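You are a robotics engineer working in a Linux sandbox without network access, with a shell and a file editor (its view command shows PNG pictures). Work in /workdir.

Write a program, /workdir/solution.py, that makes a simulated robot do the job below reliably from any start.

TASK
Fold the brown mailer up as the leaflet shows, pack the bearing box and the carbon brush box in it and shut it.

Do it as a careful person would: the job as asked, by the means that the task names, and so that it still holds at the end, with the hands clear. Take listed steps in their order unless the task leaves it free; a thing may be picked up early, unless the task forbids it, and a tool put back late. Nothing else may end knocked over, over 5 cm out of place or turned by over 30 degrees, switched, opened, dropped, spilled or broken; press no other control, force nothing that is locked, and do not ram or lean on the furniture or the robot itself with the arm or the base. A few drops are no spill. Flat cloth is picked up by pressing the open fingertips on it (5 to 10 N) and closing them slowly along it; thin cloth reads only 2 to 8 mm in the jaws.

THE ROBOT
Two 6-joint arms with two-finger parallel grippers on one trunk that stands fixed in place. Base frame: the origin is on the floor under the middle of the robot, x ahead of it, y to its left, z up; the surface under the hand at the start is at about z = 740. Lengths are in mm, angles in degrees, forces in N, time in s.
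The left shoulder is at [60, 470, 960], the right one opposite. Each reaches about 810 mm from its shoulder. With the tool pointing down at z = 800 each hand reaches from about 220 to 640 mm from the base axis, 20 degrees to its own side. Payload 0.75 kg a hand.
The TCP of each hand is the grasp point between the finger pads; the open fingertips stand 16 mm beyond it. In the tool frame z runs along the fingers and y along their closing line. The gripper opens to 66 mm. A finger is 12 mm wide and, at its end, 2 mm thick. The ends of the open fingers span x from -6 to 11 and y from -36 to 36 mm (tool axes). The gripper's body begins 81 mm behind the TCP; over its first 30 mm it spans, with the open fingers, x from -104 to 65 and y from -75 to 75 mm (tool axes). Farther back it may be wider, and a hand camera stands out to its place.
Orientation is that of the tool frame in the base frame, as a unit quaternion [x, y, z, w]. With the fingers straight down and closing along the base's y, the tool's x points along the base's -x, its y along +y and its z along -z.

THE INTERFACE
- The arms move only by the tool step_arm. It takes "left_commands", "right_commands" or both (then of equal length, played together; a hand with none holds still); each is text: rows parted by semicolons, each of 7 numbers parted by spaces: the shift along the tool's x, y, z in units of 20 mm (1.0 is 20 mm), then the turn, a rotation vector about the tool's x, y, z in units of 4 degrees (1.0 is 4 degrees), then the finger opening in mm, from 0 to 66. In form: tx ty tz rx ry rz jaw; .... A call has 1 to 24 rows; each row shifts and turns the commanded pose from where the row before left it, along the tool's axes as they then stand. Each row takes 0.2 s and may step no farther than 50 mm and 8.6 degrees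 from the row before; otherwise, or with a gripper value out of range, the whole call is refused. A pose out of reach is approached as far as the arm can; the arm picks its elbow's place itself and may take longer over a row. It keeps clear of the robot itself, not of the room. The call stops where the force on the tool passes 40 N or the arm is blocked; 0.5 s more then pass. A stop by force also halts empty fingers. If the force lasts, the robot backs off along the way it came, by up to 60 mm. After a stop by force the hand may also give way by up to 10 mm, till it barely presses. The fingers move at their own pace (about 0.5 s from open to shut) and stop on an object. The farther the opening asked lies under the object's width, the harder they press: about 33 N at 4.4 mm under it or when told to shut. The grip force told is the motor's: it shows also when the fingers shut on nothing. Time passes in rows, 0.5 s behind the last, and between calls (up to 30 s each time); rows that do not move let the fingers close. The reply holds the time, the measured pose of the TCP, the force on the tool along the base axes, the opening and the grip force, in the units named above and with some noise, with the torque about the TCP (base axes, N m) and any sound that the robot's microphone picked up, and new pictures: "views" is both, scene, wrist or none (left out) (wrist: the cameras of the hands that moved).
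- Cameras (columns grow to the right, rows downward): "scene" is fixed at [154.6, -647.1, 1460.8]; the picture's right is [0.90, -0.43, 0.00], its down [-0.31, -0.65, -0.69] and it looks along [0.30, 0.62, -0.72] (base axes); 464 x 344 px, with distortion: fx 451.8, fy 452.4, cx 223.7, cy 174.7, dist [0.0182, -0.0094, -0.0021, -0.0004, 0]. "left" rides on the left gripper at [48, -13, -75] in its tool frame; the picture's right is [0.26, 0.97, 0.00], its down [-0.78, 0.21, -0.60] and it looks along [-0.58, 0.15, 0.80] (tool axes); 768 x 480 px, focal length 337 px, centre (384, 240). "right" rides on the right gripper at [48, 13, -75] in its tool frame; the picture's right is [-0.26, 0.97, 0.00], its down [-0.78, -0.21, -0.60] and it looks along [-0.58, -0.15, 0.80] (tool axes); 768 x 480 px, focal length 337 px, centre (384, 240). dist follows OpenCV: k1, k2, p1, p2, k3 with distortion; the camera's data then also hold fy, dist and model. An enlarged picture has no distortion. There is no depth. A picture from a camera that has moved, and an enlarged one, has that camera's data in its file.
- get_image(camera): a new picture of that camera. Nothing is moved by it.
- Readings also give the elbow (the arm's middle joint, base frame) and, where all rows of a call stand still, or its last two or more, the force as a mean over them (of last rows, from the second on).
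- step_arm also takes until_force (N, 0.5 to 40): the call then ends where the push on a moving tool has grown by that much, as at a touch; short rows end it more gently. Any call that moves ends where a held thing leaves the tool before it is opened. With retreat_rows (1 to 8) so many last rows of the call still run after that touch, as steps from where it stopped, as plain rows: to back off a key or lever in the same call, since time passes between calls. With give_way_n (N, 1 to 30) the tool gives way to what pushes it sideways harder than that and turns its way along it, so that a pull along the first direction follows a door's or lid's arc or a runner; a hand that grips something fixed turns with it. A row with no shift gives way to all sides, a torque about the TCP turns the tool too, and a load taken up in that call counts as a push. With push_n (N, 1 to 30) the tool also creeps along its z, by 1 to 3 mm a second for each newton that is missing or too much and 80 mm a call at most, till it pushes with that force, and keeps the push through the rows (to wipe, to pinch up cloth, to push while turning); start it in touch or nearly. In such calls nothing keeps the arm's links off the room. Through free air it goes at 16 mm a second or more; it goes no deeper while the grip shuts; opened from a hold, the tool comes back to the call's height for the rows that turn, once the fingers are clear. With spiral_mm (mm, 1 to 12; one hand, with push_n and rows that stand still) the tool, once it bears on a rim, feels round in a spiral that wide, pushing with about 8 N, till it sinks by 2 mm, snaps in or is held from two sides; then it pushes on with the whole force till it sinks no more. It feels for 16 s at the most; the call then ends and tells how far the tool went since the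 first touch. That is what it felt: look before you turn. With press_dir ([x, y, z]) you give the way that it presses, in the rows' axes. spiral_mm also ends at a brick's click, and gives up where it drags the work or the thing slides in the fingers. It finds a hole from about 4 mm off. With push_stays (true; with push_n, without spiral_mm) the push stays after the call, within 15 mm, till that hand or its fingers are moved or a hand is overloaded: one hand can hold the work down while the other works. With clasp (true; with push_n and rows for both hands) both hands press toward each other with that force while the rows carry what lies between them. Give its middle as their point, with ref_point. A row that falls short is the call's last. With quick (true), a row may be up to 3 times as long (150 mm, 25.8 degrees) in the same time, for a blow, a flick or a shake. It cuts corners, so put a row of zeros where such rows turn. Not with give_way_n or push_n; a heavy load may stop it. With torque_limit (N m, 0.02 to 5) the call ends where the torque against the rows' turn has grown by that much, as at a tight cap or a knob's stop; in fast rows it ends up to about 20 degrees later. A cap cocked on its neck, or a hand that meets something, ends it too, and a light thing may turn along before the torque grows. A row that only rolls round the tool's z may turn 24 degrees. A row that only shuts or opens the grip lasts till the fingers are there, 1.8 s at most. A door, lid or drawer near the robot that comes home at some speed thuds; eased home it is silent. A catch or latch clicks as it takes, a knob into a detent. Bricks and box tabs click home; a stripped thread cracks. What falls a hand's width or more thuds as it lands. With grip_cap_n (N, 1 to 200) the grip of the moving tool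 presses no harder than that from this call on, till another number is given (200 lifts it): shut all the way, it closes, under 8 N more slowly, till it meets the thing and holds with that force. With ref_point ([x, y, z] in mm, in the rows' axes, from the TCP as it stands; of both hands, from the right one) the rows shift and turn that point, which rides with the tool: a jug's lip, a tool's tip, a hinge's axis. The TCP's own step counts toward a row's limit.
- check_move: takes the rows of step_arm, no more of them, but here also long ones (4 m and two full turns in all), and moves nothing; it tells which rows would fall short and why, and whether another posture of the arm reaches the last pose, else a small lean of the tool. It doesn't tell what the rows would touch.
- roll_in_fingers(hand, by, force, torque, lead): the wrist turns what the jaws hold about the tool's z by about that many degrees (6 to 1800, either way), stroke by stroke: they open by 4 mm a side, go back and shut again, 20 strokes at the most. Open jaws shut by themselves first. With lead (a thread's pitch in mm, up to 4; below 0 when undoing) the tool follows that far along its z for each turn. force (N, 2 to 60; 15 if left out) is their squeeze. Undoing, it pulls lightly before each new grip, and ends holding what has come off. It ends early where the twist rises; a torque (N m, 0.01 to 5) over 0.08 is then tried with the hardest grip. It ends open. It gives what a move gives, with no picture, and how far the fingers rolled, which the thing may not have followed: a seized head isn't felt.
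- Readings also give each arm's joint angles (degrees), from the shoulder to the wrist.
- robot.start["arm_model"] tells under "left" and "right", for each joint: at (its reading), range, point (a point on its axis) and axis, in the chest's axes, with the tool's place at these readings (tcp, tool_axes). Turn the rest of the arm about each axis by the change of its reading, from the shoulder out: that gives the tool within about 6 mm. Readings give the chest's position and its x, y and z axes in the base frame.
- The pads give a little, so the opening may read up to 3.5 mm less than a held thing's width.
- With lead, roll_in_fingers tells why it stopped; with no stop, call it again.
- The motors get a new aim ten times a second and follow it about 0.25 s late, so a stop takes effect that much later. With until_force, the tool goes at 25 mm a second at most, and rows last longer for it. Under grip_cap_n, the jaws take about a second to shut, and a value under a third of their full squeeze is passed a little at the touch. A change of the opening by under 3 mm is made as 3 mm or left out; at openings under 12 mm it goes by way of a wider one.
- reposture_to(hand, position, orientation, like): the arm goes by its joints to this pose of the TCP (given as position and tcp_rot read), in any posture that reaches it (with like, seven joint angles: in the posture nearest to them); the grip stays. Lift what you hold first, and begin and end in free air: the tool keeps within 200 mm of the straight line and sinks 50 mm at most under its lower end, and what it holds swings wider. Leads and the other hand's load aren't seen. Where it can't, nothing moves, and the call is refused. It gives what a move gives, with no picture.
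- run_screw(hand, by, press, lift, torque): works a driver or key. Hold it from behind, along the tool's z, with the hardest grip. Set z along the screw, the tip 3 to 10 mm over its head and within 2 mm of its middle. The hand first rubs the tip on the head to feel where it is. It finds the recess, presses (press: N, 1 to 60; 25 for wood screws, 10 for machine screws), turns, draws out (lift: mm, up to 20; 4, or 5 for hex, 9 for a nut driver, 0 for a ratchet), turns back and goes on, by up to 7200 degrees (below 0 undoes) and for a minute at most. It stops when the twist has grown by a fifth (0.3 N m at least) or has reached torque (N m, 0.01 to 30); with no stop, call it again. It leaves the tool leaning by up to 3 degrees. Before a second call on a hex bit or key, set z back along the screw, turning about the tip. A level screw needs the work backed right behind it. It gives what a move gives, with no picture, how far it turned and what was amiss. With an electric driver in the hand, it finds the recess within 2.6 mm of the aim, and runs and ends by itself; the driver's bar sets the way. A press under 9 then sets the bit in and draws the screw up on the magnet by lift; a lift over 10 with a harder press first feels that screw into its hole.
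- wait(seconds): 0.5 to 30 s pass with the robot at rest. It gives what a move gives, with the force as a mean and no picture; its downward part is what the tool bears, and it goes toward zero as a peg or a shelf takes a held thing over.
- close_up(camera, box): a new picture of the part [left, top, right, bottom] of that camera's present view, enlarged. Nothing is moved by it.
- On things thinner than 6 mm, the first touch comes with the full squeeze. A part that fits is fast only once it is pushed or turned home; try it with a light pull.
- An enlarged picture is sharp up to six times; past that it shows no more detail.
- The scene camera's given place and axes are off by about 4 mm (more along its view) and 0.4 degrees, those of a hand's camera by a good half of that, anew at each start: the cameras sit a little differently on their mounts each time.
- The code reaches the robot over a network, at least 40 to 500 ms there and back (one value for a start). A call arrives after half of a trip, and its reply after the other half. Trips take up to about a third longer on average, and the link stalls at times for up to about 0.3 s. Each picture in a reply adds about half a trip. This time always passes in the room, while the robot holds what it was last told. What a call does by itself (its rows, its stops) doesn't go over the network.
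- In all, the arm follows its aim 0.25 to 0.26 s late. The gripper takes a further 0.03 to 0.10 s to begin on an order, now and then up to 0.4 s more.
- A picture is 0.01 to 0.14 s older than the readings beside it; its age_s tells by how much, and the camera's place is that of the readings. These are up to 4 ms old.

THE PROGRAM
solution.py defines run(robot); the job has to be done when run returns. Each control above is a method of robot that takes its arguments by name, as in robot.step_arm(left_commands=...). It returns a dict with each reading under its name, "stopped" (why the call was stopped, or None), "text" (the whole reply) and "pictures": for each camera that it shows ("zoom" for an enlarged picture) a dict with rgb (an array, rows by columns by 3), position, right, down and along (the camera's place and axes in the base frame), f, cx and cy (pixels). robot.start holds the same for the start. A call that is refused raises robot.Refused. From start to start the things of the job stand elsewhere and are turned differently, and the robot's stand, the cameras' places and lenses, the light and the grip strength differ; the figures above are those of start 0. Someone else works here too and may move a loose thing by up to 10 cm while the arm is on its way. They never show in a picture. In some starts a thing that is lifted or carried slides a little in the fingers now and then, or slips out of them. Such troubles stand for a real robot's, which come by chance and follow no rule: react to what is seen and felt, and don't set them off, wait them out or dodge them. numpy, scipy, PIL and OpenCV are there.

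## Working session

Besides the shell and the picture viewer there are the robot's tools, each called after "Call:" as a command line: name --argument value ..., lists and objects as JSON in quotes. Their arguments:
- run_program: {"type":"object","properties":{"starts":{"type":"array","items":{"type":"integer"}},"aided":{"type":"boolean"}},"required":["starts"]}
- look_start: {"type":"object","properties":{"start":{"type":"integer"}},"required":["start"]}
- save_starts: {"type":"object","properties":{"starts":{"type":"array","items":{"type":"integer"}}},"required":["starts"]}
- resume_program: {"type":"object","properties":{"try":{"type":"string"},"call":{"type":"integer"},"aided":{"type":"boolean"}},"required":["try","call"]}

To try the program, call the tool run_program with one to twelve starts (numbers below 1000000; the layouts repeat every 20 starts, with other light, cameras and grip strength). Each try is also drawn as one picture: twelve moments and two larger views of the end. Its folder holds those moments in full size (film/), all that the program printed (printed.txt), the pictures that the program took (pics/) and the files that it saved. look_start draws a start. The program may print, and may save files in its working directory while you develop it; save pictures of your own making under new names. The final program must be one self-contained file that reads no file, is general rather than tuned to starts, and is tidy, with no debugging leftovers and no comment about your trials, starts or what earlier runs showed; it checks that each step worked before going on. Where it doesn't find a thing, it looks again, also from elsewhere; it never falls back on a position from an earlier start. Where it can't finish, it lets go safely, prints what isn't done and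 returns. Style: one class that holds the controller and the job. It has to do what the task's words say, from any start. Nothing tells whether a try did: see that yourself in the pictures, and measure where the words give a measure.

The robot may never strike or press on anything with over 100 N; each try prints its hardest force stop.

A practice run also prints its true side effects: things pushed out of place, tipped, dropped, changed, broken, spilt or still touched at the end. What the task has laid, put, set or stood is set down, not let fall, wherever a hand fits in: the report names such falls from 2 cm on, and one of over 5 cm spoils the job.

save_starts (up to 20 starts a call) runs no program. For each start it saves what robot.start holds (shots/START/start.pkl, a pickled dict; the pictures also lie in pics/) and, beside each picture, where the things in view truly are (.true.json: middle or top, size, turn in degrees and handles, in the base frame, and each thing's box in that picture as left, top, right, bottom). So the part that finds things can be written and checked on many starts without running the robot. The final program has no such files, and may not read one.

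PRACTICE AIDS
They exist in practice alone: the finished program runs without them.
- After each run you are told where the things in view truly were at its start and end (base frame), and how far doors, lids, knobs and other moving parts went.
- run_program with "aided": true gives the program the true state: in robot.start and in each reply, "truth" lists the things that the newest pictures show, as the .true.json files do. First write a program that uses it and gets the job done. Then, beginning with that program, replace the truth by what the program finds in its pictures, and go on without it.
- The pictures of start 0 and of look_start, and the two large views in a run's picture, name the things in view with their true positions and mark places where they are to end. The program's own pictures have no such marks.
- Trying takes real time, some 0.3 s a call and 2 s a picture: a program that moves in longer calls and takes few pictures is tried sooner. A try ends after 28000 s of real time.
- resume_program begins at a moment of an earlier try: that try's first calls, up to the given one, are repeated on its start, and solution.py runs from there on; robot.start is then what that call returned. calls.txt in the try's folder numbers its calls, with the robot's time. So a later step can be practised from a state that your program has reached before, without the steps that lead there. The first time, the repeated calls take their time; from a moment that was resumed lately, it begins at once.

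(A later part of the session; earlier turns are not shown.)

```bash
cd /workdir; cat src/5_job.py
```

```text
    # ---------------------------------------------------------------- working the card

    def hold(self, hand, x, y, azimuth, tilt, roll=0, weight=25, z=None):
        """Holds the mailer down with the shut fingertips."""
        down = self.point(hand, vec(x, y, z or BOARD + 5 * cos_sin(tilt)[1]), azimuth, tilt, roll)
        way = [above(down, 50, 70), above(down, 12), down]
        self.travel(hand, way)
        self.move(hand, way[:2], grip_cap_n=200)
        self.check_unmoved(hand)
        self.move(hand, [down], 4)
        for _ in range(3):
            self.bear(hand, down, weight)
            if abs(self.reply[hand + "_force"][2] - weight) < 3:
                break

    def start_crease(self, sites, out, length, squeeze=18, weight=27, drag=4):
        """Lifts a flat panel: one fingertip presses inside its crease, the other pinches its edge, and the hand rolls.

        A site is a hand and a point of the edge, which lies by length from the crease in the direction out."""
        def pose(hand, edge, facing, angle, shift=0, up=0, push=0):
            c, s = cos_sin(angle)
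            along, rise = 64 - length + length * c, length * s - BOARD
            z = turn(np.cross(out, EZ) * np.degrees(np.arctan2(rise, along))) @ -EZ
            return self.at(hand, edge + (shift - 64) * out + (BOARD + up - min(0, length * s)) * EZ, z,
                           facing * np.cross(out, EZ), np.hypot(along, rise), -out, -push * EZ)

        def course(*way):
            return [pose(*way, 0, 5, 110)] + [pose(*way, angle) for angle in range(0, 55, 9)]

        way = self.best_way([(*site, facing) for site in sites for facing in (1, -1)], course)
        hand, roll = way[0], partial(pose, *way)
        inward = -self.box[:3, :3] @ (out * (SIDE[hand], 1, 1))
        self.travel(hand, course(*way))
        self.move(hand, [roll(-2, 5, 40), roll(-2, 5, 6)], grip_cap_n=squeeze * (1, 1, 0.7, 1.3)[self.tries % 4])
        self.check_unmoved(hand)
        self.settle(hand)
        self.move(hand, [roll(-2, 5, 0, 4), roll(-2, -4, 0, 4)], 2)
        short = max(0, apply(self.aimed(hand) - self.tool(hand), TIP) @ inward)
        self.move(hand, [roll(-2, -4 - short, 0, 4), roll(-2, -3, 0, 4)], 2)
        self.bear(hand, roll(1, -3), weight)
        self.bear(hand, (roll(2, -3)[0], 54), weight, drag * inward, stay=2)
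        play = roll(2)[1] - self.grip(hand)
        for angle in range(6, 55, 4):
            T, jaw, _ = roll(angle, -3)
            if play > 8 or not self.bear(hand, (T, jaw - play - 6), weight, drag * inward, gripping=True) or not self.grip(hand):
                break
        here = self.aimed(hand), min(66, self.reply[hand + "_grip_width"] + 4), -14 * EZ
        self.move(hand, [here], stay=1, grip_cap_n=200)
        self.move(hand, [above(here, 8)], 5)
        self.move(hand, [roll(angle, 0, 40)], 15)
        self.move(hand, [roll(angle / 2, 0, 110)], 15)

    def drag(self):
        """Pinches the strip of floor between two slots and slides the blank toward its site, as far as one hand can."""
        def pose(hand, side, wrist, x=0, z=1.5, jaw=25, push=2, part=0):
            T, jaw, force = self.at(hand, vec(86.5 * side - 4.7 * wrist + x, 0, z + 2.4), lean(90 - 90 * wrist, 27), wrist * EX,
                                    jaw, force=-push * EZ)
            return blend(self.box, self.site, part) @ inverse(self.box) @ T, jaw, force

        def course(hand, *grasp):
            path = [pose(hand, *grasp, 0, 90, 54)] + [pose(hand, *grasp, part=part) for part in np.linspace(0, 1, 11)]
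            while path and (self.strain(hand, path) > 0 or self.posture(hand, path) is None):
                path.pop()
            return path

        way, path = max((((hand, side, wrist), course(hand, side, wrist)) for wrist, side, hand in product((1, -1), (1, -1), HANDS)),
                        key=lambda found: len(found[1]))
        if len(path) < 3:
            raise Failed("no hand can slide the blank")
        hand, grasp = way[0], partial(pose, *way)
        self.travel(hand, path)
        self.move(hand, [grasp(0, z, 54, 0) for z in (30, 8)])
        self.check_unmoved(hand)
        self.settle(hand)
        self.move(hand, [grasp(0, 3, 54, 0)] + [grasp(x, 1.5, 54, 6) for x in (0, -5, 5, 0)], 3)
        self.move(hand, [grasp(push=6)], stay=4, grip_cap_n=16)
        if self.grip(hand) > 30:
            self.move(hand, path[1:], 8, gripping=True)
            self.box = on_bench(*place_of(self.aimed(hand) @ inverse(path[1][0]) @ self.box))
        here = self.aimed(hand), 50, -3 * EZ
        self.move(hand, [here], stay=2, grip_cap_n=200)
        self.move(hand, [above(here, 10)], 3)
        self.move(hand, [above(here, 80)])

    def shift(self):
        """Takes the mailer by its front wall and slides it to its site."""
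        def pose(hand, part, z, jaw):
            T, jaw, force = self.at(hand, vec(35, -56.5, z), lean(0, 8), EX, jaw)
            return blend(self.box, self.site, part) @ inverse(self.box) @ T, jaw, force

        def course(hand):
            return [pose(hand, 0, 110, 50)] + [pose(hand, part, 35, 0) for part in np.linspace(0, 1, 6)]

        hand, = self.best_way([(hand,) for hand in HANDS], course)
        self.travel(hand, course(hand))
        self.move(hand, [pose(hand, 0, z, 50) for z in (110, 70)], 15)
        self.check_unmoved(hand)
        self.move(hand, [pose(hand, 0, 35, 50)], 15)
        self.settle(hand)
        self.move(hand, course(hand)[1:2], stay=5, grip_cap_n=16)
        self.move(hand, course(hand)[1:], 8)
        self.settle(hand)
        self.box = self.site
        self.move(hand, [pose(hand, 1, 35, 40)], stay=1, grip_cap_n=200)
        self.move(hand, [pose(hand, 1, 110, 40)], 15)

    def front_wall(self, hand):
        """Scoops the front wall up with one of the open fingers and bends it far over, so that it springs back upright."""
        def pose(angle, reach, tilt, jaw, push=0):
            c, s = cos_sin(angle)
            z = turn(EY * np.interp(angle, (45, 120), (0, 18))) @ turn(EX * tilt) @ -EZ
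            return self.at(hand, vec(60, -56.5 - reach * c - 1.5 * s, 1.5 + reach * s - 1.5 * c), z, EX, jaw, -EY, push * vec(0, s, c))

        keys = [(2, 62, 23, 66, 0), (2, 47, 25, 66, 0), (22, 45, 28, 66, 3), (45, 44, 28, 60, 4), (90, 42, 20, 40, 5),
                (120, 44, 15, 30, 6), (138, 46, 10, 20, 6), (148.5 + 3 * self.tries, 46, 8, 20, 12)]
        way = [pose(60, 110, 15, 66), pose(20, 68, 20, 66), pose(*keys[0])]
        if self.seen["front"] > 55:
            keys = keys_from(keys, self.seen["front"] - 25)
            way = [above(pose(*keys[0]), up) for up in (70, 0)]
        self.hold(OTHER[hand], 55, 15, 20, 42)
        self.travel(hand, way + [pose(*key) for key in keys])
        self.move(hand, way, 12)
        self.sweep(hand, pose, keys, 6)
        self.press(hand, pose(*keys[-1]), 26)
        self.call("wait", seconds=6)
        self.sweep(hand, pose, [keys[-1], (140, 46, 10, 20, 5), (110, 44, 18, 30, 2), (78, 46, 22, 30, 0), (80, 110, 15, 30, 0)])
        self.withdraw(OTHER[hand])
        self.angles.update({"front": 88, "left front ear": -25, "right front ear": -25})

    def behind_lid(self, hand, angle, reach, x, azimuth, tilt, forward=0, down=0):
        """Waypoint of the fingertips on the outside of the back wall and the lid, when these stand at that angle."""
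        c, s = cos_sin(angle)
        return self.point(hand, vec(x, 56.5 + reach * c + 3.5 * s, 1.5 + reach * s - 3.5 * c), azimuth, tilt, force=vec(0, -forward, -down))

    def lift_lid(self, hand):
        """Reaches under the lid from the side and sets it upright, while the other hand holds the floor."""
        pose = partial(self.behind_lid, hand)
        keys = [(6, 115, 165, 10, 50), (6, 115, 119, 10, 50), (20, 115, 116, 18, 62), (35, 110, 100, 28, 76), (55, 105, 70, 30, 80),
                (75, 80, 45, 30, 76), (88, 60, 40, 30, 70), (60, 70, 50, 30, 74), (37, 90, 72, 28, 76), (36, 110, 170, 26, 72)]
        way = [pose(40, 150, 190, 10, 50), pose(*keys[0])]
        self.hold(OTHER[hand], 30, -5, -12, 30, roll=180)
        self.travel(hand, way + [pose(*key) for key in keys])
        self.move(hand, way, 15)
        self.sweep(hand, pose, keys)
        self.withdraw(OTHER[hand])
        self.angles["back"] = 45

    def back_wall(self, hand):
        """Bends the back wall far over the floor, while the other hand holds a side flap."""
        pose = partial(self.behind_lid, hand)
        keys = keys_from([(33, 108, 78, 27, 75, 0, 0), (55, 110, 66, 30, 80, 0, 1), (75, 88, 56, 30, 76, 2, 2), (100, 70, 46, 30, 62, 3, 3),
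                          (122, 60, 34, 22, 48, 3, 4), (137, 52, 26, 10, 38, 3, 6), (151 + 3 * self.tries, 47, 24, 0, 30, 1, 12)],
                         np.clip(self.seen["back"] - 12, 33, 70))
        way = [pose(*keys[0][:2], x, *keys[0][3:5]) for x in (170, keys[0][2])]
        self.hold(OTHER[hand], 115, -12, -8, 49, weight=32)
        self.travel(hand, way + [pose(*key) for key in keys])
        self.move(hand, way, 15)
        self.sweep(hand, pose, keys)
        self.press(hand, pose(*keys[-1]), 18)
        self.call("wait", seconds=6)
        self.sweep(hand, pose, [keys[-1], (140, 50, 35, 10, 35, 0, 4), (110, 55, 45, 25, 52, 0, 0), (70, 60, 60, 30, 66, 0, 0)])
        self.move(hand, [pose(65, 65, 200, 25, 55)])
        self.withdraw(OTHER[hand])
        self.angles.update({"back": 86, "left back ear": -15, "right back ear": -15})

    def pinch_flap(self, hand, name, root, keys):
        """Pushes a flap of an upright wall round with one finger and pinches it against the wall, which the other finger backs."""
        side, name = np.sign(root[1]), f"{hand} {name}"

        def pose(angle, reach, height, azimuth, tilt, clear):
            c, s = cos_sin(angle)
            tip = vec(*root, height) + reach * vec(c, -side * s, 0) + 2 * vec(s, side * c, 0)
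            return self.at(hand, tip, lean(azimuth, tilt), heading(azimuth, 90), np.clip(58 + clear - side * tip[1], 0, 66), -side * EY)

        way = [above((pose(*keys[0])[0], 0), up, back) for up, back in ((40, 60), (0, 0))]
        self.travel(hand, way + [pose(*key) for key in keys])
        self.move(hand, way, 15)
        self.sweep(hand, pose, keys)
        self.call("wait", seconds=4)
        T, jaw, _ = pose(*keys[-1])
        out = T[:3, 1] * np.sign(T[:3, 1] @ self.box[:3, 1] * side)
        self.move(hand, [(frame(p=out * (jaw - width) / 2) @ T, width, NO_FORCE) for width in np.linspace(jaw, 64, 7)[1:]])
        wide = frame(p=out * (jaw - 58) / 2) @ T, 66
        self.move(hand, [above(wide, 0, back) for back in (0, 85)], 12)
        self.angles[name] = 88

    def ears(self, hand):
        """Turns in those of the two ears on the hand's side that still stand out."""
        back, front = (self.seen[f"{hand} {name} ear"] for name in ("back", "front"))
        self.hold(OTHER[hand], 30, -25, -13, 20, roll=194)
        if back < 55:
            self.pinch_flap(hand, "back ear", (90, 56.5), [(min(-52, back - 32), 46, 27, -18, 52, 4), (30, 44, 28, -14, 48, 6), (90, 38, 36, -10, 51, 16),
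                                                           (105, 35, 38, -8, 55, 16), (120, 32, 39, -5, 60, 3), (152, 31, 39, -3, 65, -2)])
        if front < 55:
            self.pinch_flap(hand, "front ear", (90, -56.5), [(min(-50, front - 32), 46, 28, 0, 20, 4), (30, 44, 28, 0, 22, 6), (90, 38, 30, 0, 22, 14),
                                                             (105, 36, 31, 0, 21, 14), (120, 34, 32, 0, 20, 3), (152, 33, 32, 0, 20, -2)])
        self.withdraw(OTHER[hand])

    def side_wall(self, hand):
        """Scoops a side flap up with the outer finger, rolls it over the ears with the inner one and pinches it shut."""
        def pose(finger, outer, top, inner, reach, gap, depth, tilt, roll, jaw, push=0):
            T, z = fold({"right outer": outer, "right top": top, "right inner": inner})["right inner"], lean(0, tilt)
            return self.at(hand, apply(T, [155.1 + reach, -11, -gap]) + depth * z, z, turn(-EZ * roll) @ EY, jaw, finger * EX, push * T[:3, 2])

        def pinch(x, tilt, jaw, push):
            return self.at(hand, vec(x, -11, 15), lean(0, tilt), EY, jaw, force=-push * EZ)

        lift = [(1, 0, 0, 24, 60, 0, 17, 15, 15, 66), (1, 0, 0, 24, 52, 0, 14, 15, 15, 66), (1, 12, 8, 34, 52, 0, 14, 12, 12, 60),
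                (1, 35, 14, 42, 38, 0, 0, 12, 8, 40), (1, 65, 14, 44, 38, 0, 0, 12, 4, 26), (1, 92, 14, 44, 38, 0, 0, 12, 4, 26)]
        change = [lift[-2], (1, 38, 2, 25, 38, 4, 0, 12, 8, 40), (1, 38, 2, 25, 38, 4, -40, 12, 8, 40)]
        behind = [(-1, 35, 2, 25, 38, 14, depth, 12, 8, 66) for depth in (-45, 0)]
        over = [(-1, 35, 2, 25, 8, 12, 0, 12, 8, 66, 0), (-1, 60, 3, 30, 4, 2, 0, 12, 4, 66, 0), (-1, 90, 6, 34, 4, 1, 0, 12, 0, 66, 2),
                (-1, 90, 18, 46, 8, 1, 0, 12, 0, 66, 9), (-1, 90, 35, 48, 13, 1, 0, 12, 0, 66, 13), (-1, 90, 60, 46, 19, 1, 0, 12, 0, 66, 10),
                (-1, 90, 85, 44, 25, 1, 0, 12, 0, 66, 7), (-1, 90, 92, 44, 32, 1, 0, 12, 0, 66, 5),
                (-1, 90, 90, 50, 42, 0, 0, 8, 0, 48, 4), (-1, 90, 90, 72, 44, 0, 0, -2, 0, 26, 3)]
        flat, clicks = self.seen[hand + " outer"] < 35, self.clicks
        way = [pose(*key) for key in ([(1, 0, 0, 24, 64, 0, -60, 15, 15, 66), lift[0]] if flat else behind)]
        self.hold(OTHER[hand], 28, -25, -13, 20, roll=194)
        self.travel(hand, way + [pose(*key) for key in lift + over])
        self.move(hand, way, 15)
        if flat:
            self.sweep(hand, pose, lift)
            self.move(hand, [pose(*key) for key in change + behind], 15)
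        self.move(hand, [pose(*over[0])], 15)
        self.sweep(hand, pose, over[:-1], 6)
        self.move(OTHER[hand], [(self.aimed(OTHER[hand]), 0, -15 * EZ)])
        self.sweep(hand, pose, over[-2:], 6)
        self.sweep(hand, pinch, [(85, -2, 20, 0), (86, -2, 3, 0)])
        for _ in range(3):
            self.sweep(hand, pinch, [(86, -2, 3, 0), (89, 10, 3, -2), (90, -4, 3, 10)])
            if self.clicks >= clicks + 2:
                break
        self.sweep(hand, pinch, [(90, -4, 3, 10), (90, -4, 3, 16), (90, 0, 30, 0)])
        self.move(hand, [above(pinch(90, 0, 30, 0), 85)])
        self.withdraw(OTHER[hand])
        self.angles.update({f"{hand} {name}": 90 for name in ("outer", "top", "inner")})

    def lock_side(self, hand):
        """Presses on top of a rolled side wall, so that its tabs click into the floor's slots."""
        def pose(z, push=0):
            return self.at(hand, vec(87.5, -11, z), -EZ, EY, force=-push * EZ)

        self.travel(hand, [pose(130), pose(58)])
        self.move(hand, [pose(66)])
        self.check_unmoved(hand)
        self.settle(hand)
        self.move(hand, [pose(58, 3), pose(58, 20 + 5 * self.tries)], 3, stay=2)
        self.move(hand, [pose(66)], 5)
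        self.move(hand, [pose(130)])
        self.pressed.add(hand)
        self.angles.update({hand + " top": 90, hand + " inner": 90})

    def hold_goods(self, hand):
        """Holds the mailer down by the small box on the hand's own side."""
        self.hold(hand, 33, 0, -90, 25, roll=181, z=21.5)

    def tuck(self):
        """Takes the tuck flap loosely between the fingers, from the side, and turns it about its crease."""
        def pose(angle, lead, x, jaw):
            T = fold({"back": 89, "tuck": angle})["tuck"]
            return self.at("right", apply(T, [x, 250, 1.5]), -EX, turn(EX * lead) @ T[:3, :3] @ -EY, jaw)

        keys = [(0, 0, 140, 40), (0, 0, 58, 40), (0, 0, 58, 7), (10, 20, 58, 7), (40, 24, 58, 7), (80, 24, 58, 7), (115, 24, 58, 7)]
        self.hold_goods("left")
        self.travel("right", [pose(*key) for key in keys])
        self.sweep("right", pose, keys)
        self.call("wait", seconds=3)
        self.sweep("right", pose, [keys[-1], (62, 5, 58, 7), (58, 0, 58, 28), (58, 0, 140, 28)])
        self.withdraw("left")
        self.angles["tuck"] = 57

    def wing(self, hand):
        self.hold_goods(OTHER[hand])
        self.pinch_flap(hand, "wing", (82, 56.5), [(-25, 36, 103, 0, 70, 4), (30, 36, 103, 0, 70, 4), (90, 35, 104, 0, 70, 8),
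                                                   (105, 33, 105, 0, 70, 8), (120, 31, 106, 0, 70, 3), (150, 30, 106, 0, 70, -2)])
        self.withdraw(OTHER[hand])

    def shut(self):
        """One finger leads the lid down while the other bends the tuck flap in behind the front wall."""
        def pose(lid, behind, tilt, jaw, gap=0, back=0, down=0):
            T = fold({"back": 89, "lid": lid})["lid"]
            z = turn(EX * tilt) @ lean(0, np.interp(lid, (0, 54), (28, 15)))
            return self.at("right", apply(T, [5, 221.1 - behind, -gap]), z, EX, jaw, EY, vec(0, back, -down))

        keys = [(0, 12, 10, 34, 46, 0, 0), (25, 26, 4, 34, 31, -2, 0), (50, 34, 0, 34, 22, -1, 1), (55, 11, 2, 34, 1, 0, 2),
                (56, 17, 16, 34, 0, 2, 2), (56, 22, 27, 29, 0, 5, 2), (65, 22, 34, 29, 0, 5, 2), (73, 22, 39, 29, 0, 5, 3),
                (76, 22, 22, 52, 0, 0, 4), (84, 24, 5, 56, 0, 0, 5), (92, 25, 0, 56, 0, 0, 7)]
        way = [above(pose(*keys[0]), up) for up in (70, 0)]
        self.hold("left", 90, 0, 0, 45, roll=-90, weight=18, z=59)
        self.travel("right", way + [pose(*key) for key in keys])
        self.move("right", way, 15)
        self.sweep("right", pose, keys, 6)
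        self.call("wait", seconds=6)
        self.sweep("right", pose, [keys[-1], (92, 25, 0, 56, 15, 0, 0), (92, 25, 0, 56, 90, 0, 0)])
        self.withdraw("left")
        self.angles.update({"lid": 90, "tuck": 88})

    # ---------------------------------------------------------------- the small boxes

    def carry(self, name, target):
        """Takes a small box by its sides and sets it down at the target."""
        shape = GOODS[name][0]
        width, length, _ = shape["size"]
        R, wide = aim(lean(-90, 12), EY), min(66, width + 20)

        def pose(place, up, jaw=0, ahead=0):
            return place @ frame(R, vec(0, ahead, 6 + up) - R @ TIP), jaw, NO_FORCE

        def turns():
            return [self.goods[name] @ frame(turn(EZ * yaw)) for yaw in range(0, 360, 90 if width == length else 180)]

        def course(hand, start):
            return [pose(start, 115, 66, (28, 0, 50)[self.tries % 3]), pose(start, 0)]

        def set_down(place):
            self.move(hand, [pose(place, -1)], 8, stay=1)
            self.move(hand, [pose(place, 0, width + 7)], stay=2, grip_cap_n=200)
            self.move(hand, [pose(place, 65, width + 7), pose(place, 110, width + 7, -40)], 12)
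            self.goods[name] = place

        if self.goods.get(name) is None:
            self.find(name)
        delivery = [pose(target, 85, ahead=-30), pose(target, 0)]
        hands = [hand for hand in HANDS if self.strain(hand, delivery) < 40 and self.posture(hand, delivery) is not None]
        hand, start = self.best_way(list(product(hands, turns())), course)
        self.travel(hand, course(hand, start))
        if start[2, 3] < TABLE + 1:
            self.goods[name] = spot(shape, self.picture(hand), 0, start)
            if self.goods[name] is None or not any(near(start, place, 25, 20) for place in turns()):
                raise Failed(f"the {name} is no longer where it was")
        start = min(turns(), key=lambda place: np.linalg.norm(place[:3, :3] - start[:3, :3]))
        self.move(hand, [pose(start, 70, wide), pose(start, 30, wide)])
        self.settle(hand)
        self.move(hand, [pose(start, 0, wide)], 8)
        self.goods[name] = None
        self.move(hand, [pose(start, 0)], stay=5, grip_cap_n=20)
        self.move(hand, [pose(start, 85)], 15, gripping=True)
        if abs(self.grip(hand) - width) > 5:
            raise Failed(f"the {name} isn't in the fingers")
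        self.travel(hand, delivery)
        self.move(hand, [pose(target, 65)], gripping=True)
        if abs(self.grip(hand) - width) > 5:
            raise Failed(f"the {name} has slipped out")
        try:
            self.check_unmoved(hand)
        except Failed:
            self.travel(hand, [pose(start, 85), pose(start, 0)])
            set_down(start)
            raise
        self.settle(hand)
        set_down(target)

    def choose_sites(self):
        """Chooses the hand that lifts the lid, where the bench is barer, and where the mailer stands for each part of the job."""
        self.bench = [*self.views.values(), *filter(None, [self.look_down(hand, *place) for hand in HANDS for place in ((540, 330), (430, 220))])]
        zone = np.array(list(product(range(450, 600, 10), range(200, 380, 10), [TABLE])))
        card = apply(self.box, surface(self.angles))

        def clutter(hand):
            points = zone * (1, -SIDE[hand], 1)
            return cluttered(self.bench, points[np.linalg.norm((points[:, None] - card)[..., :2], axis=2).min(1) > 30])

        self.lead = min(HANDS, key=clutter)
        s = -SIDE[self.lead]
        self.sites = dict(creases=on_bench(365, 10 * s, -90), walls=on_bench(388, 30 * s, 12 * s - 90), box=on_bench(385, 5 * s - 5, -88))

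    def make_room(self, name):
        """Moves a small box to bare bench nearby if it lies where the blank or a hand is to go."""
        shape, hand, _ = GOODS[name]
        card, stops = surface(self.angles), [self.box, *self.sites.values()]
        reach = list(product(np.arange(120, 290, 20) * SIDE[self.lead], range(115, 240, 20), [0]))
        swept = np.concatenate([apply(blend(a, b, part), card[card[:, 2] < 35]) for a, b in zip(stops, stops[1:]) for part in np.linspace(0, 1, 6)]
                               + [apply(self.sites["walls"], reach)])

        def clearance(place, points=swept):
            return (np.abs(apply(inverse(place), points)[:, :2]) - shape["size"][:2] / 2).max(1)

        def merit(place):
            foot = apply(place, np.array(list(product(np.linspace(-0.7, 0.7, 7), np.linspace(-0.7, 0.7, 7), [0]))) * shape["size"])
            return (min(clearance(place).min(), 32) - 80 * cluttered(self.bench, foot[clearance(self.goods[name], foot) > 12])
                    - 0.03 * np.linalg.norm(place[:3, 3] - self.goods[name][:3, 3]))

        self.find(name)
        places = [on_bench(x, -y * SIDE[hand], -90) for x in range(290, 551, 10) for y in range(160, 401, 10) if np.hypot(x - 100, y - 470) < 530]
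        best = max(places, key=merit)
        if clearance(self.goods[name]).min() > 16 or merit(best) < merit(self.goods[name]) + 4:
            return self.cleared.add(name)
        self.carry(name, best)

    def berth(self, name):
        return self.box @ frame(p=(*GOODS[name][2], BOARD))

    def is_packed(self, name):
        """Whether the small box is seen to lie in its place, clear of where the lid's flaps go."""
        shape, own, _ = GOODS[name]
        if self.goods[name] is None or self.goods[name][2, 3] < TABLE + 1:
            return False
        place = spot(shape, self.views[OTHER[own]], BOARD, self.berth(name))
        self.goods[name] = self.berth(name) if place is None else place
        x, y, _ = apply(inverse(self.box) @ self.goods[name], shape["corners"][:, 1:]).T
        return place is not None and np.abs(x).max() < 76 and y.min() > -45 and near(self.berth(name), place, (9, 15, 9), 181)

    # ---------------------------------------------------------------- the job

    def back_off(self):
        """Lets go and draws both hands back."""
        for hand in sorted(set(HANDS) - set(self.parked), key=lambda hand: -self.force[hand][2]):
            with suppress(Failed):
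                if self.reply[hand + "_grip_width"] > 2:
                    self.move(hand, [(self.tool(hand), 66, NO_FORCE)], stay=3, grip_cap_n=200)
                if self.tool(hand)[2, 3] < 960:
                    self.withdraw(hand)

    def endure(self, action):
        """Runs the action, and backs off if it fails; tells if it ran through."""
        try:
            action()
            return True
        except (Failed, self.robot.Refused) as trouble:
            print("Trouble:", trouble)
            self.back_off()
            return False

    def attempt(self, action, worked=()):
        self.endure(action)
        if self.calibrated and not any(self.endure(partial(self.look, worked)) for _ in range(2)):
            raise Failed("the mailer is lost from sight")

    def achieve(self, what, done, action, worked=(), tries=4):
        """Does the action, with the mailer at its site, till a look shows that it is done."""
        for self.tries in range(tries):
            if done():
                return
            for _ in range(5):
                if self.site is not None and not near(self.site, self.box, (16, 9, 9), 4):
                    self.attempt(self.shift if self.angles["front"] > 60 and not self.rocked else self.drag)
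            self.attempt(action, worked)
        if not done():
            raise Failed(f"{what} didn't work")

    def bend(self, least, action, tries=4):
        """Does the action till these creases are bent by at least so much."""
        self.achieve("bending the " + " and the ".join(least), lambda: all(self.angles[name] >= least[name] for name in least),
                     action, least, tries)

    def prepare(self):
        self.achieve("calibrating the arms", lambda: self.calibrated, self.calibrate)
        self.bend({"back": 13}, partial(self.start_crease, list(product(HANDS, (vec(102, 108.3, 0), vec(-102, 108.3, 0)))), EY, 52), 8)
        self.achieve("looking over the bench", lambda: self.sites, self.choose_sites)
        for name in GOODS:
            self.achieve(f"moving the {name} aside", lambda: name in self.cleared, partial(self.make_room, name), tries=5)
        self.site = self.sites["creases"]
        for hand in HANDS:
            self.bend({hand + " inner": 14}, partial(self.start_crease, [(hand, vec(207.4, 0, 0))], EX, 56, 8, 25, 2), 8)

    def raise_walls(self):
        self.site = self.sites["walls"]
        self.bend({"front": 11}, partial(self.start_crease, list(product(HANDS, (vec(60, -111.4, 0), vec(-60, -111.4, 0)))), -EY, 55), 8)
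        self.bend({"front": 84}, partial(self.front_wall, OTHER[self.lead]))
        self.bend({"back": 30}, partial(self.lift_lid, self.lead))
        self.bend({"back": 84}, partial(self.back_wall, self.lead))

    def turn_ears_in(self):
        self.site = self.sites["box"]
        for hand in HANDS:
            ears = hand + " front ear", hand + " back ear"
            self.bend(dict.fromkeys(ears, 55), partial(self.ears, hand))
            for angles in self.angles, self.seen:
                angles.update(dict.fromkeys(ears, 88))

    def roll_sides(self):
        for hand in HANDS:
            clicks = self.clicks
            self.bend({hand + " outer": 78, hand + " top": 50, hand + " inner": 50}, partial(self.side_wall, hand))
            self.achieve(f"locking the {hand} side wall", lambda: hand in self.pressed and self.clicks >= clicks + 2, partial(self.lock_side, hand))

    def pack(self):
        for name in GOODS:
            self.achieve(f"packing the {name}", partial(self.is_packed, name), lambda: self.carry(name, self.berth(name)), tries=6)

    def close(self):
        self.bend({"tuck": 42}, self.tuck)
        for hand in reversed(HANDS):
            self.bend({hand + " wing": 78}, partial(self.wing, hand))
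        self.bend({"lid": 80, "tuck": 70}, self.shut)

    def run(self):
        stages = {"starting the creases": self.prepare, "raising the front and back walls": self.raise_walls,
                  "turning the ears in": self.turn_ears_in, "rolling the side walls over": self.roll_sides,
                  "packing the two boxes": self.pack, "shutting the lid": self.close}
        for what in list(stages):
            try:
                stages[what]()
            except Failed as trouble:
                self.back_off()
                print(f"Stopped, as {trouble}. Not done: {', '.join(stages)}.")
                return
            del stages[what]
        print("The mailer is folded, packed and shut.")


def run(robot):
    MailerPacker(robot).run()
```

```bash
cd /workdir; cat src/3_arms.py src/4_sight.py
```

```text
# -------------------------------------------------------------------- the robot

class MailerPacker:
    """The controller of both arms and the job.

    A waypoint is a frame of the tool in the base frame, the opening that the jaws are told, and a force to push with.
    """

    def __init__(self, robot):
        self.robot, self.reply, self.model = robot, dict(robot.start), {}
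        chest = vec(0, 0, round(robot.start["chest position"][2]))
        for hand in HANDS:
            arm = robot.start["arm_model"][hand]
            self.model[hand] = dict(zero=np.array(arm["at"])[JOINTS], range=np.array(arm["range"])[JOINTS],
                                    points=np.array(arm["point"])[JOINTS] + chest, axes=[unit(arm["axis"][j]) for j in JOINTS],
                                    tool=frame(square(np.array(arm["tool_axes"]).T), arm["tcp"] + chest))
        self.errors = {hand: np.zeros(len(ARM_SPREAD)) for hand in HANDS}
        self.bias = {hand: np.zeros(6) for hand in HANDS}
        self.way = {hand: np.zeros(6) for hand in HANDS}
        self.jaw = {hand: 66.0 for hand in HANDS}
        self.command, self.goal, self.sprung, self.force = {}, {}, {}, {}
        self.halt()
        self.box, self.site, self.sites, self.lead, self.bench = on_bench(370, 0, -90), None, {}, None, []
        self.angles = dict.fromkeys(MAILER["panels"], 0.0)
        self.seen, self.rocked = dict(self.angles), False
        self.grey, self.views, self.parked, self.goods = {}, {}, {}, {}
        self.calibrated, self.cleared, self.pressed, self.clicks, self.tries = False, set(), set(), 0, 0

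    # ---------------------------------------------------------------- the arms' model

    def chain(self, hand, q, errors=None):
        """The tool's frame, the joints' axes and points on them: as the motors reckon, or with the arm's errors."""
        model, T, axes, points = self.model[hand], np.eye(4), np.zeros((6, 3)), np.zeros((6, 3))
        if errors is not None:
            q, middle = q + errors[:6], frame(p=(350, 0, 800))
            T = middle @ nudge(errors[6:12]) @ inverse(middle)
        for j, (axis, point) in enumerate(zip(model["axes"], model["points"])):
            if errors is not None and j in (2, 4):
                T = T @ frame(p=unit(point - model["points"][j // 2]) * errors[17 + j // 2])
            axes[j], points[j] = T[:3, :3] @ axis, apply(T, point)
            T = T @ about(axis, point, q[j] - model["zero"][j])
        return T @ model["tool"], axes, points

    def solve(self, hand, T, q, margin=6):
        """Joint readings near q that truly bring the tool to T and keep that margin from their stops, or None."""
        low, high = self.model[hand]["range"].T
        for _ in range(40):
            now, axes, points = self.chain(hand, q, self.errors[hand])
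            miss = np.r_[T[:3, 3] - now[:3, 3], 3 * turn_of(T[:3, :3] @ now[:3, :3].T)]
            if np.abs(miss).max() < 0.02:
                return q if np.all((q > low + margin) & (q < high - margin)) else None
            J = np.c_[np.radians(np.cross(axes, now[:3, 3] - points)), 3 * axes].T
            step = np.linalg.solve(J.T @ J + 1e-3 * np.eye(6), J.T @ miss)
            q = q + step * min(1, 15 / np.abs(step).max())
        return None

    def joints(self, hand):
        """The joint readings, sharpened by the finer reading of the tool's place."""
        q = np.array(self.reply[hand + "_joint angles"])[JOINTS]
        T, axes, points = self.chain(hand, q)
        J = np.radians(np.cross(axes, T[:3, 3] - points))
        return q + J @ np.linalg.solve(J.T @ J + 6 * np.eye(3), np.array(self.reply[hand + "_position"]) - T[:3, 3])

    def tool(self, hand):
        """Where the tool truly is."""
        return self.chain(hand, self.joints(hand), self.errors[hand])[0]

    def aimed(self, hand):
        """Where the tool was last meant to go."""
        return self.chain(hand, self.goal[hand], self.errors[hand])[0]

    def eye(self, hand, q, errors):
        return self.chain(hand, q, errors)[0] @ nudge(errors[12:18]) @ MOUNT[hand]

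    def order(self, hand, q, force):
        """Makes q the arm's goal; gives the command that brings it there against its weight, its friction and a push."""
        T, axes, points = self.chain(hand, q)

        def levers(at):
            return np.cross(axes, at - points) / 1000

        masses = (1.0, 1, points[1:3].mean(0)), (0.94, 2, points[2:5:2].mean(0)), (1.125, 5, apply(T, [-10, 0, -110]))
        weight = sum((np.arange(6) <= joint) * -9.81 * kg * levers(at)[:, 2] for kg, joint, at in masses)
        push = levers(apply(T, TIP)) @ force
        sprung = q + push / STIFFNESS
        self.way[hand] = np.clip(self.way[hand] + (sprung - self.sprung[hand]) / 0.06, -1, 1)
        self.goal[hand], self.sprung[hand], self.force[hand] = q, sprung, force
        friction = self.way[hand] * (FRICTION[0] + FRICTION[1] * np.abs(weight - push))
        reading = force + np.linalg.lstsq(np.c_[levers(apply(T, TIP)), axes], friction * STIFFNESS, rcond=0.01)[0][:3]
        excess = np.clip((np.linalg.norm(reading) - MOST_READING) / (np.linalg.norm(force) + 1e-9), 0, 0.5)
        return self.chain(hand, sprung + friction - excess * push / STIFFNESS - SAG[0] - SAG[1] * weight - self.bias[hand])[0]

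    # ---------------------------------------------------------------- moving

    def call(self, name, **arguments):
        reply = getattr(self.robot, name)(**arguments)
        self.reply.update(reply)
        self.clicks += str(reply.get("heard")).count("click")
        return reply

    def halt(self):
        """After a stop, both arms hold the pose that they are in."""
        for hand in HANDS:
            self.sprung[hand], self.way[hand] = self.joints(hand), np.zeros(6)
            self.command[hand] = self.order(hand, self.sprung[hand], NO_FORCE)

    def swing(self, hand, q):
        """Goes by the joints to q."""
        start, before = self.goal[hand], self.command[hand]
        T = self.command[hand] = self.order(hand, q, NO_FORCE)
        try:
            reply = self.call("reposture_to", hand=hand, position=T[:3, 3].tolist(), orientation=to_quaternion(T[:3, :3]).tolist(),
                              like=np.insert(q, 2, 0).tolist())
        except self.robot.Refused:
            self.command[hand] = before
            self.play({hand: [(row, self.jaw[hand], NO_FORCE) for row in np.linspace(start, q, int(np.abs(q - start).max() / 4) + 2)]})
            return
        if reply["stopped"]:
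            self.halt()
            raise Failed(f"the {hand} arm was stopped: {reply['stopped']}")

    def track(self, hand, waypoints, step):
        """Rows of joint readings, jaw and force along straight lines through the waypoints."""
        q, here, before, rows = self.goal[hand], self.aimed(hand), self.force[hand], []
        for T, jaw, force in waypoints:
            gap = offset_of(inverse(here) @ T)
            count = int(np.ceil(max(np.linalg.norm(gap[:3]) / step, np.linalg.norm(gap[3:]) / min(5.0, step * 0.6),
                                    np.linalg.norm(force - before) / 6, 1e-3)))
            for part in np.linspace(0, 1, count + 1)[1:]:
                after = self.solve(hand, blend(here, T, part), q, 2)
                if after is None or np.abs(after - q).max() > 60:
                    raise Failed(f"the {hand} hand can't reach {np.round(T[:3, 3])}")
                rows += [(row, jaw, before + (force - before) * part)
                         for row in np.linspace(q, after, int(np.abs(after - q).max() / 12) + 2)[1:]]
                q = after
            here, before = T, force
        return rows

    def play(self, tracks, gripping=False, patience=3, **options):
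        """Runs the tracks of one hand or both; when gripping, only as long as the hold lasts. Tells if they ran to their end."""
        texts, sources, commands = {hand: [] for hand in tracks}, [], []
        for k in range(max(map(len, tracks.values()))):
            orders = {}
            for hand, rows in tracks.items():
                q, self.jaw[hand], force = rows[min(k, len(rows) - 1)]
                orders[hand] = self.order(hand, q, force)
            gaps = np.array([offset_of(inverse(self.command[hand]) @ T) for hand, T in orders.items()])
            for left in range(int((np.linalg.norm(gaps.reshape(-1, 2, 3), axis=2) / (48, 8.2)).max()) + 1, 0, -1):
                for hand, T in orders.items():
                    after = blend(self.command[hand], T, 1 / left)
                    gap, self.command[hand] = offset_of(inverse(self.command[hand]) @ after), after
                    texts[hand].append(" ".join(f"{value:.5f}" for value in (*gap[:3] / 20, *gap[3:] / 4, self.jaw[hand])))
                sources.append(k)
                commands.append(dict(self.command))
        for k in range(0, len(sources), 24):
            reply = self.call("step_arm", **{hand + "_commands": ";".join(rows[k:k + 24]) for hand, rows in texts.items()}, **options)
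            if not reply["stopped"]:
                if "out of reach" in reply["text"]:
                    self.halt()
                    self.command = commands[:k + 24][-1]
                    raise Failed("a move was out of reach")
                continue
            holds = {hand: [(self.goal[hand], self.jaw[hand], self.force[hand])] for hand in set(HANDS) - set(tracks) if self.force[hand].any()}
            self.halt()
            if holds:
                self.play(holds)
            row, slipped = re.search(r"row (\d+)", reply["stopped"]), "left the tool" in reply["stopped"]
            if slipped and gripping:
                return False
            if not (row and patience and (slipped or any(f"({hand} hand)" in reply["stopped"] for hand in holds))):
                raise Failed(f"a move was stopped: {reply['stopped']}")
            done = sources[k + int(row[1]) - 1]
            return self.play({hand: rows[min(done, len(rows) - 1):] for hand, rows in tracks.items()}, gripping, patience - 1, **options)
        return True

    def move(self, hand, waypoints, step=25, stay=0, **options):
        """Moves a hand through the waypoints by so many mm a row, and stays at the last one for so many rows."""
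        rows = self.track(hand, waypoints, step)
        return self.play({hand: rows + rows[-1:] * stay}, **options)

    def sweep(self, hand, pose, keys, step=10):
        """Moves a hand through the waypoints that pose makes of rows of numbers, which pass evenly through the keys."""
        for a, b in zip(keys, keys[1:]):
            self.move(hand, [pose(*row) for row in np.linspace(a, b, 5)[1:]], step)

    def settle(self, hand):
        """In free air: learns the joints' bias and corrects until the fingertips are where they were meant to be."""
        goal = self.goal[hand]
        for _ in range(3):
            if np.linalg.norm(apply(self.tool(hand) - self.aimed(hand), TIP)) < 0.8:
                return
            q = self.sprung[hand] = self.joints(hand)
            self.bias[hand] = np.clip(self.bias[hand] + 0.3 * np.clip(q - goal, -0.3, 0.3), -0.25, 0.25)
            self.play({hand: [(goal, self.jaw[hand], NO_FORCE)]})

    def bear(self, hand, waypoint, weight, along=NO_FORCE, **options):
        """Goes to the waypoint bearing down with that weight, and corrects the push by what the last move felt."""
        push, felt = -self.force[hand][2], self.reply[hand + "_force"][2]
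        push = np.clip(push + 0.6 * (weight - felt), weight - 7, weight + 11) if push else 0.8 * weight
        return self.move(hand, [(*waypoint[:2], along - push * EZ)], 2.5, **options)

    def press(self, hand, waypoint, most):
        """Pushes down harder until the fingertips are as low as the waypoint."""
        T, jaw, force = waypoint
        for _ in range(5):
            high = apply(self.tool(hand) - T, TIP)[2]
            if high < 1 or force[2] <= -most:
                return
            force = vec(*force[:2], max(-most, force[2] - min(1.3 * high, 7)))
            self.move(hand, [(T, jaw, force)])

    def withdraw(self, hand):
        """Stops pushing, lifts the fingertips a little and draws them back."""
        here = self.aimed(hand), self.jaw[hand], NO_FORCE
        self.move(hand, [here, above(here, 12)], 5)
        self.move(hand, [above(here, 50, 70)])

    def grip(self, hand):
        """The width of what the jaws squeeze; 0 if they don't."""
        return self.reply[hand + "_grip_width"] if self.reply[hand + "_finger_force"] > 1.5 else 0

    # ---------------------------------------------------------------- finding ways

    def at(self, hand, tip, z, x, jaw=0.0, finger=None, force=NO_FORCE):
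        """Waypoint with a fingertip at tip, all in the mailer's frame; finger points to the side of the one that is meant."""
        mirror = vec(SIDE[hand], 1, 1)
        R = aim(mirror * z, mirror * x)
        point = TIP + (0 if finger is None else EY * np.sign(R[:, 1] @ (mirror * finger)) * jaw / 2)
        return self.box @ frame(R, mirror * tip - R @ point), jaw, self.box[:3, :3] @ (mirror * force)

    def point(self, hand, tip, azimuth, tilt, roll=0, force=NO_FORCE):
        """Waypoint with the shut fingertips at tip and the wrist toward azimuth; unrolled, the camera is underneath."""
        z = lean(azimuth, tilt)
        return self.at(hand, tip, z, turn(-z * roll) @ heading(azimuth, 90), force=force)

    def posture(self, hand, waypoints):
        """Joint readings at the first waypoint from which the arm can pass through them all, or None."""
        T, side = waypoints[0][0], SIDE[hand]
        _, shoulder, elbow, _, wrist, _ = self.model[hand]["points"]
        upper, fore, line = np.linalg.norm(elbow - shoulder), np.linalg.norm(wrist - elbow), apply(T, WRIST) - shoulder
        length, level = min(np.linalg.norm(line), upper + fore - 1), unit(np.cross(EZ, line))
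        dip = np.arccos(min(1, (length ** 2 + fore ** 2 - upper ** 2) / (2 * length * fore)))
        forearm = turn(level * np.degrees(dip)) @ unit(line)
        hinge = unit(np.cross(forearm, T[:3, 2]))
        roll, pitch = side * angle_from(level, hinge, forearm), angle_from(forearm, T[:3, 2], hinge)
        spin = side * angle_from(hinge, T[:3, 1], T[:3, 2])
        for flip in (0, 180) if abs(roll) < 100 else (180, 0):
            q = first = self.solve(hand, T, vec(45, 30, 100, wrap(roll + flip), -pitch if flip else pitch, wrap(spin + flip)))
            for waypoint in waypoints[1:]:
                q = None if q is None else self.solve(hand, waypoint[0], q)
            if q is not None:
                return first
        return None

    def strain(self, hand, waypoints):
        """By how many mm the waypoints overstretch the arm or bring the gripper too near the robot's stand."""
        frames = [waypoint[0] for waypoint in waypoints]
        reach = max(np.linalg.norm((apply(T, WRIST) - self.model[hand]["points"][0])[:2]) for T in frames)
        return max(reach - 540, 16 - min((apply(T, BODY)[:, ::2] - STAND).max(1).min() for T in frames))

    def best_way(self, ways, course):
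        """Of the ways (hand first) to run a course, the one that strains the arm least."""
        for way in sorted(ways, key=lambda way: self.strain(way[0], course(*way))):
            if self.posture(way[0], course(*way)) is not None:
                return way
        raise Failed("no hand can reach the work")

    def obstacles(self, hand):
        """Points on the mailer, as last seen and as it is expected, and points on the other arm."""
        T, _, joints = self.chain(OTHER[hand], self.goal[OTHER[hand]], self.errors[OTHER[hand]])
        return (apply(self.box, np.unique(np.r_[surface(self.seen), surface(self.angles)].round(), axis=0)),
                np.r_[apply(T, SHELL), np.linspace(joints[2], joints[4], 12)])

    def room(self, hand, q, obstacles):
        """How far the arm at q keeps from what lies on the bench, and from each set of points."""
        T, _, joints = self.chain(hand, q, self.errors[hand])
        wrist, forearm = joints[4], joints[2] - joints[4]
        gaps = [apply(T, SHELL)[:, 2].min() - TABLE - 30]
        for points in obstacles:
            local = apply(inverse(T), points)[:, None]
            gripper = np.linalg.norm(local - np.clip(local, BLOCKS[:, ::2], BLOCKS[:, 1::2]), axis=2).min()
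            along = np.clip((points - wrist) @ forearm / (forearm @ forearm), 0, 1)
            gaps.append(min(gripper, np.linalg.norm(points - wrist - along[:, None] * forearm, axis=1).min() - 40))
        return np.array(gaps)

    def travel(self, hand, waypoints):
        """Swings to the first of the waypoints, if need be by way of places higher up and farther out, and sets the jaws."""
        start, goal, obstacles = self.goal[hand], self.posture(hand, waypoints), self.obstacles(hand)
        if goal is None:
            raise Failed(f"the {hand} hand can't reach its work")
        need = np.minimum(28, np.minimum(self.room(hand, start, obstacles), self.room(hand, goal, obstacles)) - 3)

        def detours(q):
            T = self.chain(hand, q, self.errors[hand])[0]
            found = [self.solve(hand, frame(p=(x, -SIDE[hand] * y, z)) @ T, q)
                     for x, y, z in ((0, 0, 70), (-20, 100, 50), (-50, 50, 160), (-30, 210, 110))]
            return [[]] + [[q] for q in found if q is not None]

        def slack(route):
            legs = [np.linspace(a, b, int(np.abs(b - a).max() / 5) + 2) for a, b in zip([start] + route, route)]
            return min((self.room(hand, q, obstacles) - need).min() for q in np.concatenate(legs))

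        best, route = slack([goal]), [goal]
        if best < 0:
            for other in sorted((a + b + [goal] for a, b in product(detours(start), detours(goal))), key=len)[1:]:
                best, route = max((best, route), (slack(other), other), key=lambda found: found[0])
                if best >= 0:
                    break
        self.parked.pop(hand, None)
        for q in route:
            self.swing(hand, q)
        if self.jaw[hand] != waypoints[0][1]:
            self.move(hand, waypoints[:1], stay=2)

    # ---------------------------------------------------------------- looking

    def picture(self, hand):
        self.call("wait", seconds=0.5)
        picture = self.call("get_image", camera=hand)["pictures"][hand]
        view = dict(picture, rgb=np.asarray(picture["rgb"], np.float32), eye=self.eye(hand, self.joints(hand), self.errors[hand]))
        if hand not in self.grey:
            self.grey[hand] = bench_colour(view)
        return dict(view, grey=self.grey[hand])

    def visit(self, hand, waypoint):
        """Takes a picture from the waypoint; gives None if the hand can't get there safely."""
        q = self.posture(hand, [waypoint])
        if q is None or abs(q[4]) < 10 or self.strain(hand, [waypoint]) > 30 or self.room(hand, q, self.obstacles(hand)).min() < 15:
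            return None
        self.travel(hand, [waypoint])
        return self.picture(hand)

    def park(self, hand):
        """Takes the hand out of the way, to where its camera sees the mailer from the side."""
        y = np.clip(self.box[1, 3], -70, 70)
        post = looking(hand, vec(330, y - 300 * SIDE[hand], 1075), vec(385, y, TABLE + 50), EZ)
        if hand not in self.parked or not near(self.parked[hand], post[0], 25, 5):
            self.travel(hand, [post])
            self.parked[hand] = post[0]

    def survey(self):
        for hand in sorted(HANDS, key=lambda hand: hand in self.parked):
            self.park(hand)
        self.views = {hand: self.picture(hand) for hand in HANDS}

    def fit(self, views, worked):
        """Fits the mailer to the views, as it lies on its floor or has rocked back onto its lid; tells if that was clear."""
        creases = [25 if name in worked or angle != self.seen[name] else 3 if name == "back" else 1.5
                   for name, angle in self.angles.items()]
        hinge, back, found = vec(0, 56.5, 0), self.angles["back"], []
        for (shift, twist), rocked in product(((12, 5), (50, 20)), (False, True) if 5 < back < 50 else (False,)):
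            rock = about(EX, hinge, -back * rocked)
            pose, angles, share, _ = locate(MAILER, views, self.box @ rock, [shift, shift, 0, 2.4 * rocked, 0, twist, *creases],
                                            self.angles, self.box @ frame(p=hinge * (back < 50)))
            found.append((share, on_bench(*place_of(pose @ inverse(rock))), angles, rocked))
            if share > 0.8:
                break
        share, *state = max(found, key=lambda fit: fit[0])
        if share > 0.6:
            self.box, self.angles, self.rocked = state
            self.seen = dict(self.angles)
        return share > 0.6

    def look(self, worked=()):
        """Finds how the mailer stands and how its creases are bent, above all those that were worked on."""
        self.survey()
        views = list(self.views.values())
        if self.fit(views, worked):
            return
        for hand in HANDS:
            views += filter(None, [self.visit(hand, looking(hand, vec(240, -140 * SIDE[hand], 1090), self.box[:3, 3], EZ))])
            self.park(hand)
        self.survey()
        if not self.fit(views, worked) and not self.fit(views, self.angles):
            raise Failed("the mailer can't be made out")

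    def check_unmoved(self, hand):
        """While the hand is at work, the other one checks, if it is parked, that nobody has moved the mailer."""
        if OTHER[hand] in self.parked and not self.rocked:
            before = self.views[OTHER[hand]]
            old, new = (tint(view, "brown")["votes"] for view in (before, self.picture(OTHER[hand])))
            mailer = shadow(before, MAILER, self.box @ np.array(list(fold(self.seen).values())), 0.25)
            if min((mailer * (old > 0.4) * (new < -0.4)).sum(), ((old < -0.4) * (new > 0.4)).sum()) > 0.02 * mailer.sum():
                raise Failed("the mailer has been moved")

    def calibrate(self):
        """Learns the errors of both arms from how the flat blank looks from many sides."""
        self.errors, sights = {hand: np.zeros(len(ARM_SPREAD)) for hand in HANDS}, []

        def note(hand, view):
            guesses = [self.box] if sights else (locate(MAILER, [view], on_bench(360, 0, yaw), [70, 70, 0, 0, 0, 15])[0]
                                                 for yaw in range(-90, 270, 45))
            for guess in guesses:
                pose, _, share, information = locate(MAILER, [view], guess, [12, 12, 12, 4, 4, 4], pivot=view["eye"])
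                if share > 0.7:
                    doubt = np.linalg.inv(information) / 4 + np.diag([0.25] * 3 + [0.06] * 3) ** 2
                    sights.append((hand, self.joints(hand), inverse(pose) @ view["eye"], np.linalg.cholesky(np.linalg.inv(doubt)).T))
                    return self.adjust(sights, guess)

        self.survey()
        for hand in HANDS:
            note(hand, self.views[hand])
        for hand in HANDS:
            x, y, mirror = self.box[0, 3], np.clip(self.box[1, 3], -100, 100), vec(1, SIDE[hand], 1)
            for eye, target, up in VANTAGES:
                view = self.visit(hand, looking(hand, mirror * eye + (0, y / 3, TABLE), mirror * (*target, 0) + (x, y, TABLE),
                                                mirror * heading(up, 90)))
                if view:
                    note(hand, view)
            self.park(hand)
            self.views[hand] = self.picture(hand)
            self.check_unmoved(hand)
            if sum(sight[0] == hand for sight in sights) < 5:
                raise Failed(f"the {hand} camera saw too little of the mailer")
        self.calibrated = True

    def adjust(self, sights, box):
        """Fits the arms' errors and the blank's place to the sights: hand, joint readings, eye in the blank's frame, weights."""
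        def unpack(x):
            return dict(zip(HANDS, x[3:].reshape(2, -1))), box @ nudge(np.r_[x[:2], 0, 0, 0, x[2]])

        def misses(x):
            errors, pose = unpack(x)
            return np.concatenate([x / np.r_[60, 60, 10, ARM_SPREAD, ARM_SPREAD]]
                                  + [weights @ offset_of(inverse(self.eye(hand, q, errors[hand])) @ pose @ eye)
                                     for hand, q, eye, weights in sights])

        x = np.r_[0, 0, 0, self.errors["left"], self.errors["right"]]
        now = misses(x)
        slopes = np.stack([(misses(x + 0.01 * e) - now) / 0.01 for e in np.eye(len(x))], 1)
        for _ in range(3):
            x = x - np.linalg.lstsq(slopes, misses(x), rcond=None)[0]
        self.errors, self.box = unpack(x)

    def look_down(self, hand, x, y):
        """Takes a picture of the bench so far ahead and to the hand's side, if it can."""
        target = vec(x, -y * SIDE[hand], TABLE)
        return self.visit(hand, looking(hand, target + (-130, 0, 320), target, -EX))

    def find(self, name):
        """Looks over the bench for a small box, first on its own side."""
        shape, own, _ = GOODS[name]
        for hand, place in product((own, OTHER[own]), ((490, 290), (400, 230), (430, 400), (560, 380), (540, 160), (340, 120))):
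            view = self.look_down(hand, *place)
            self.goods[name] = view and spot(shape, view, 0)
            if self.goods[name] is not None:
                return
        raise Failed(f"the {name} can't be found")
```

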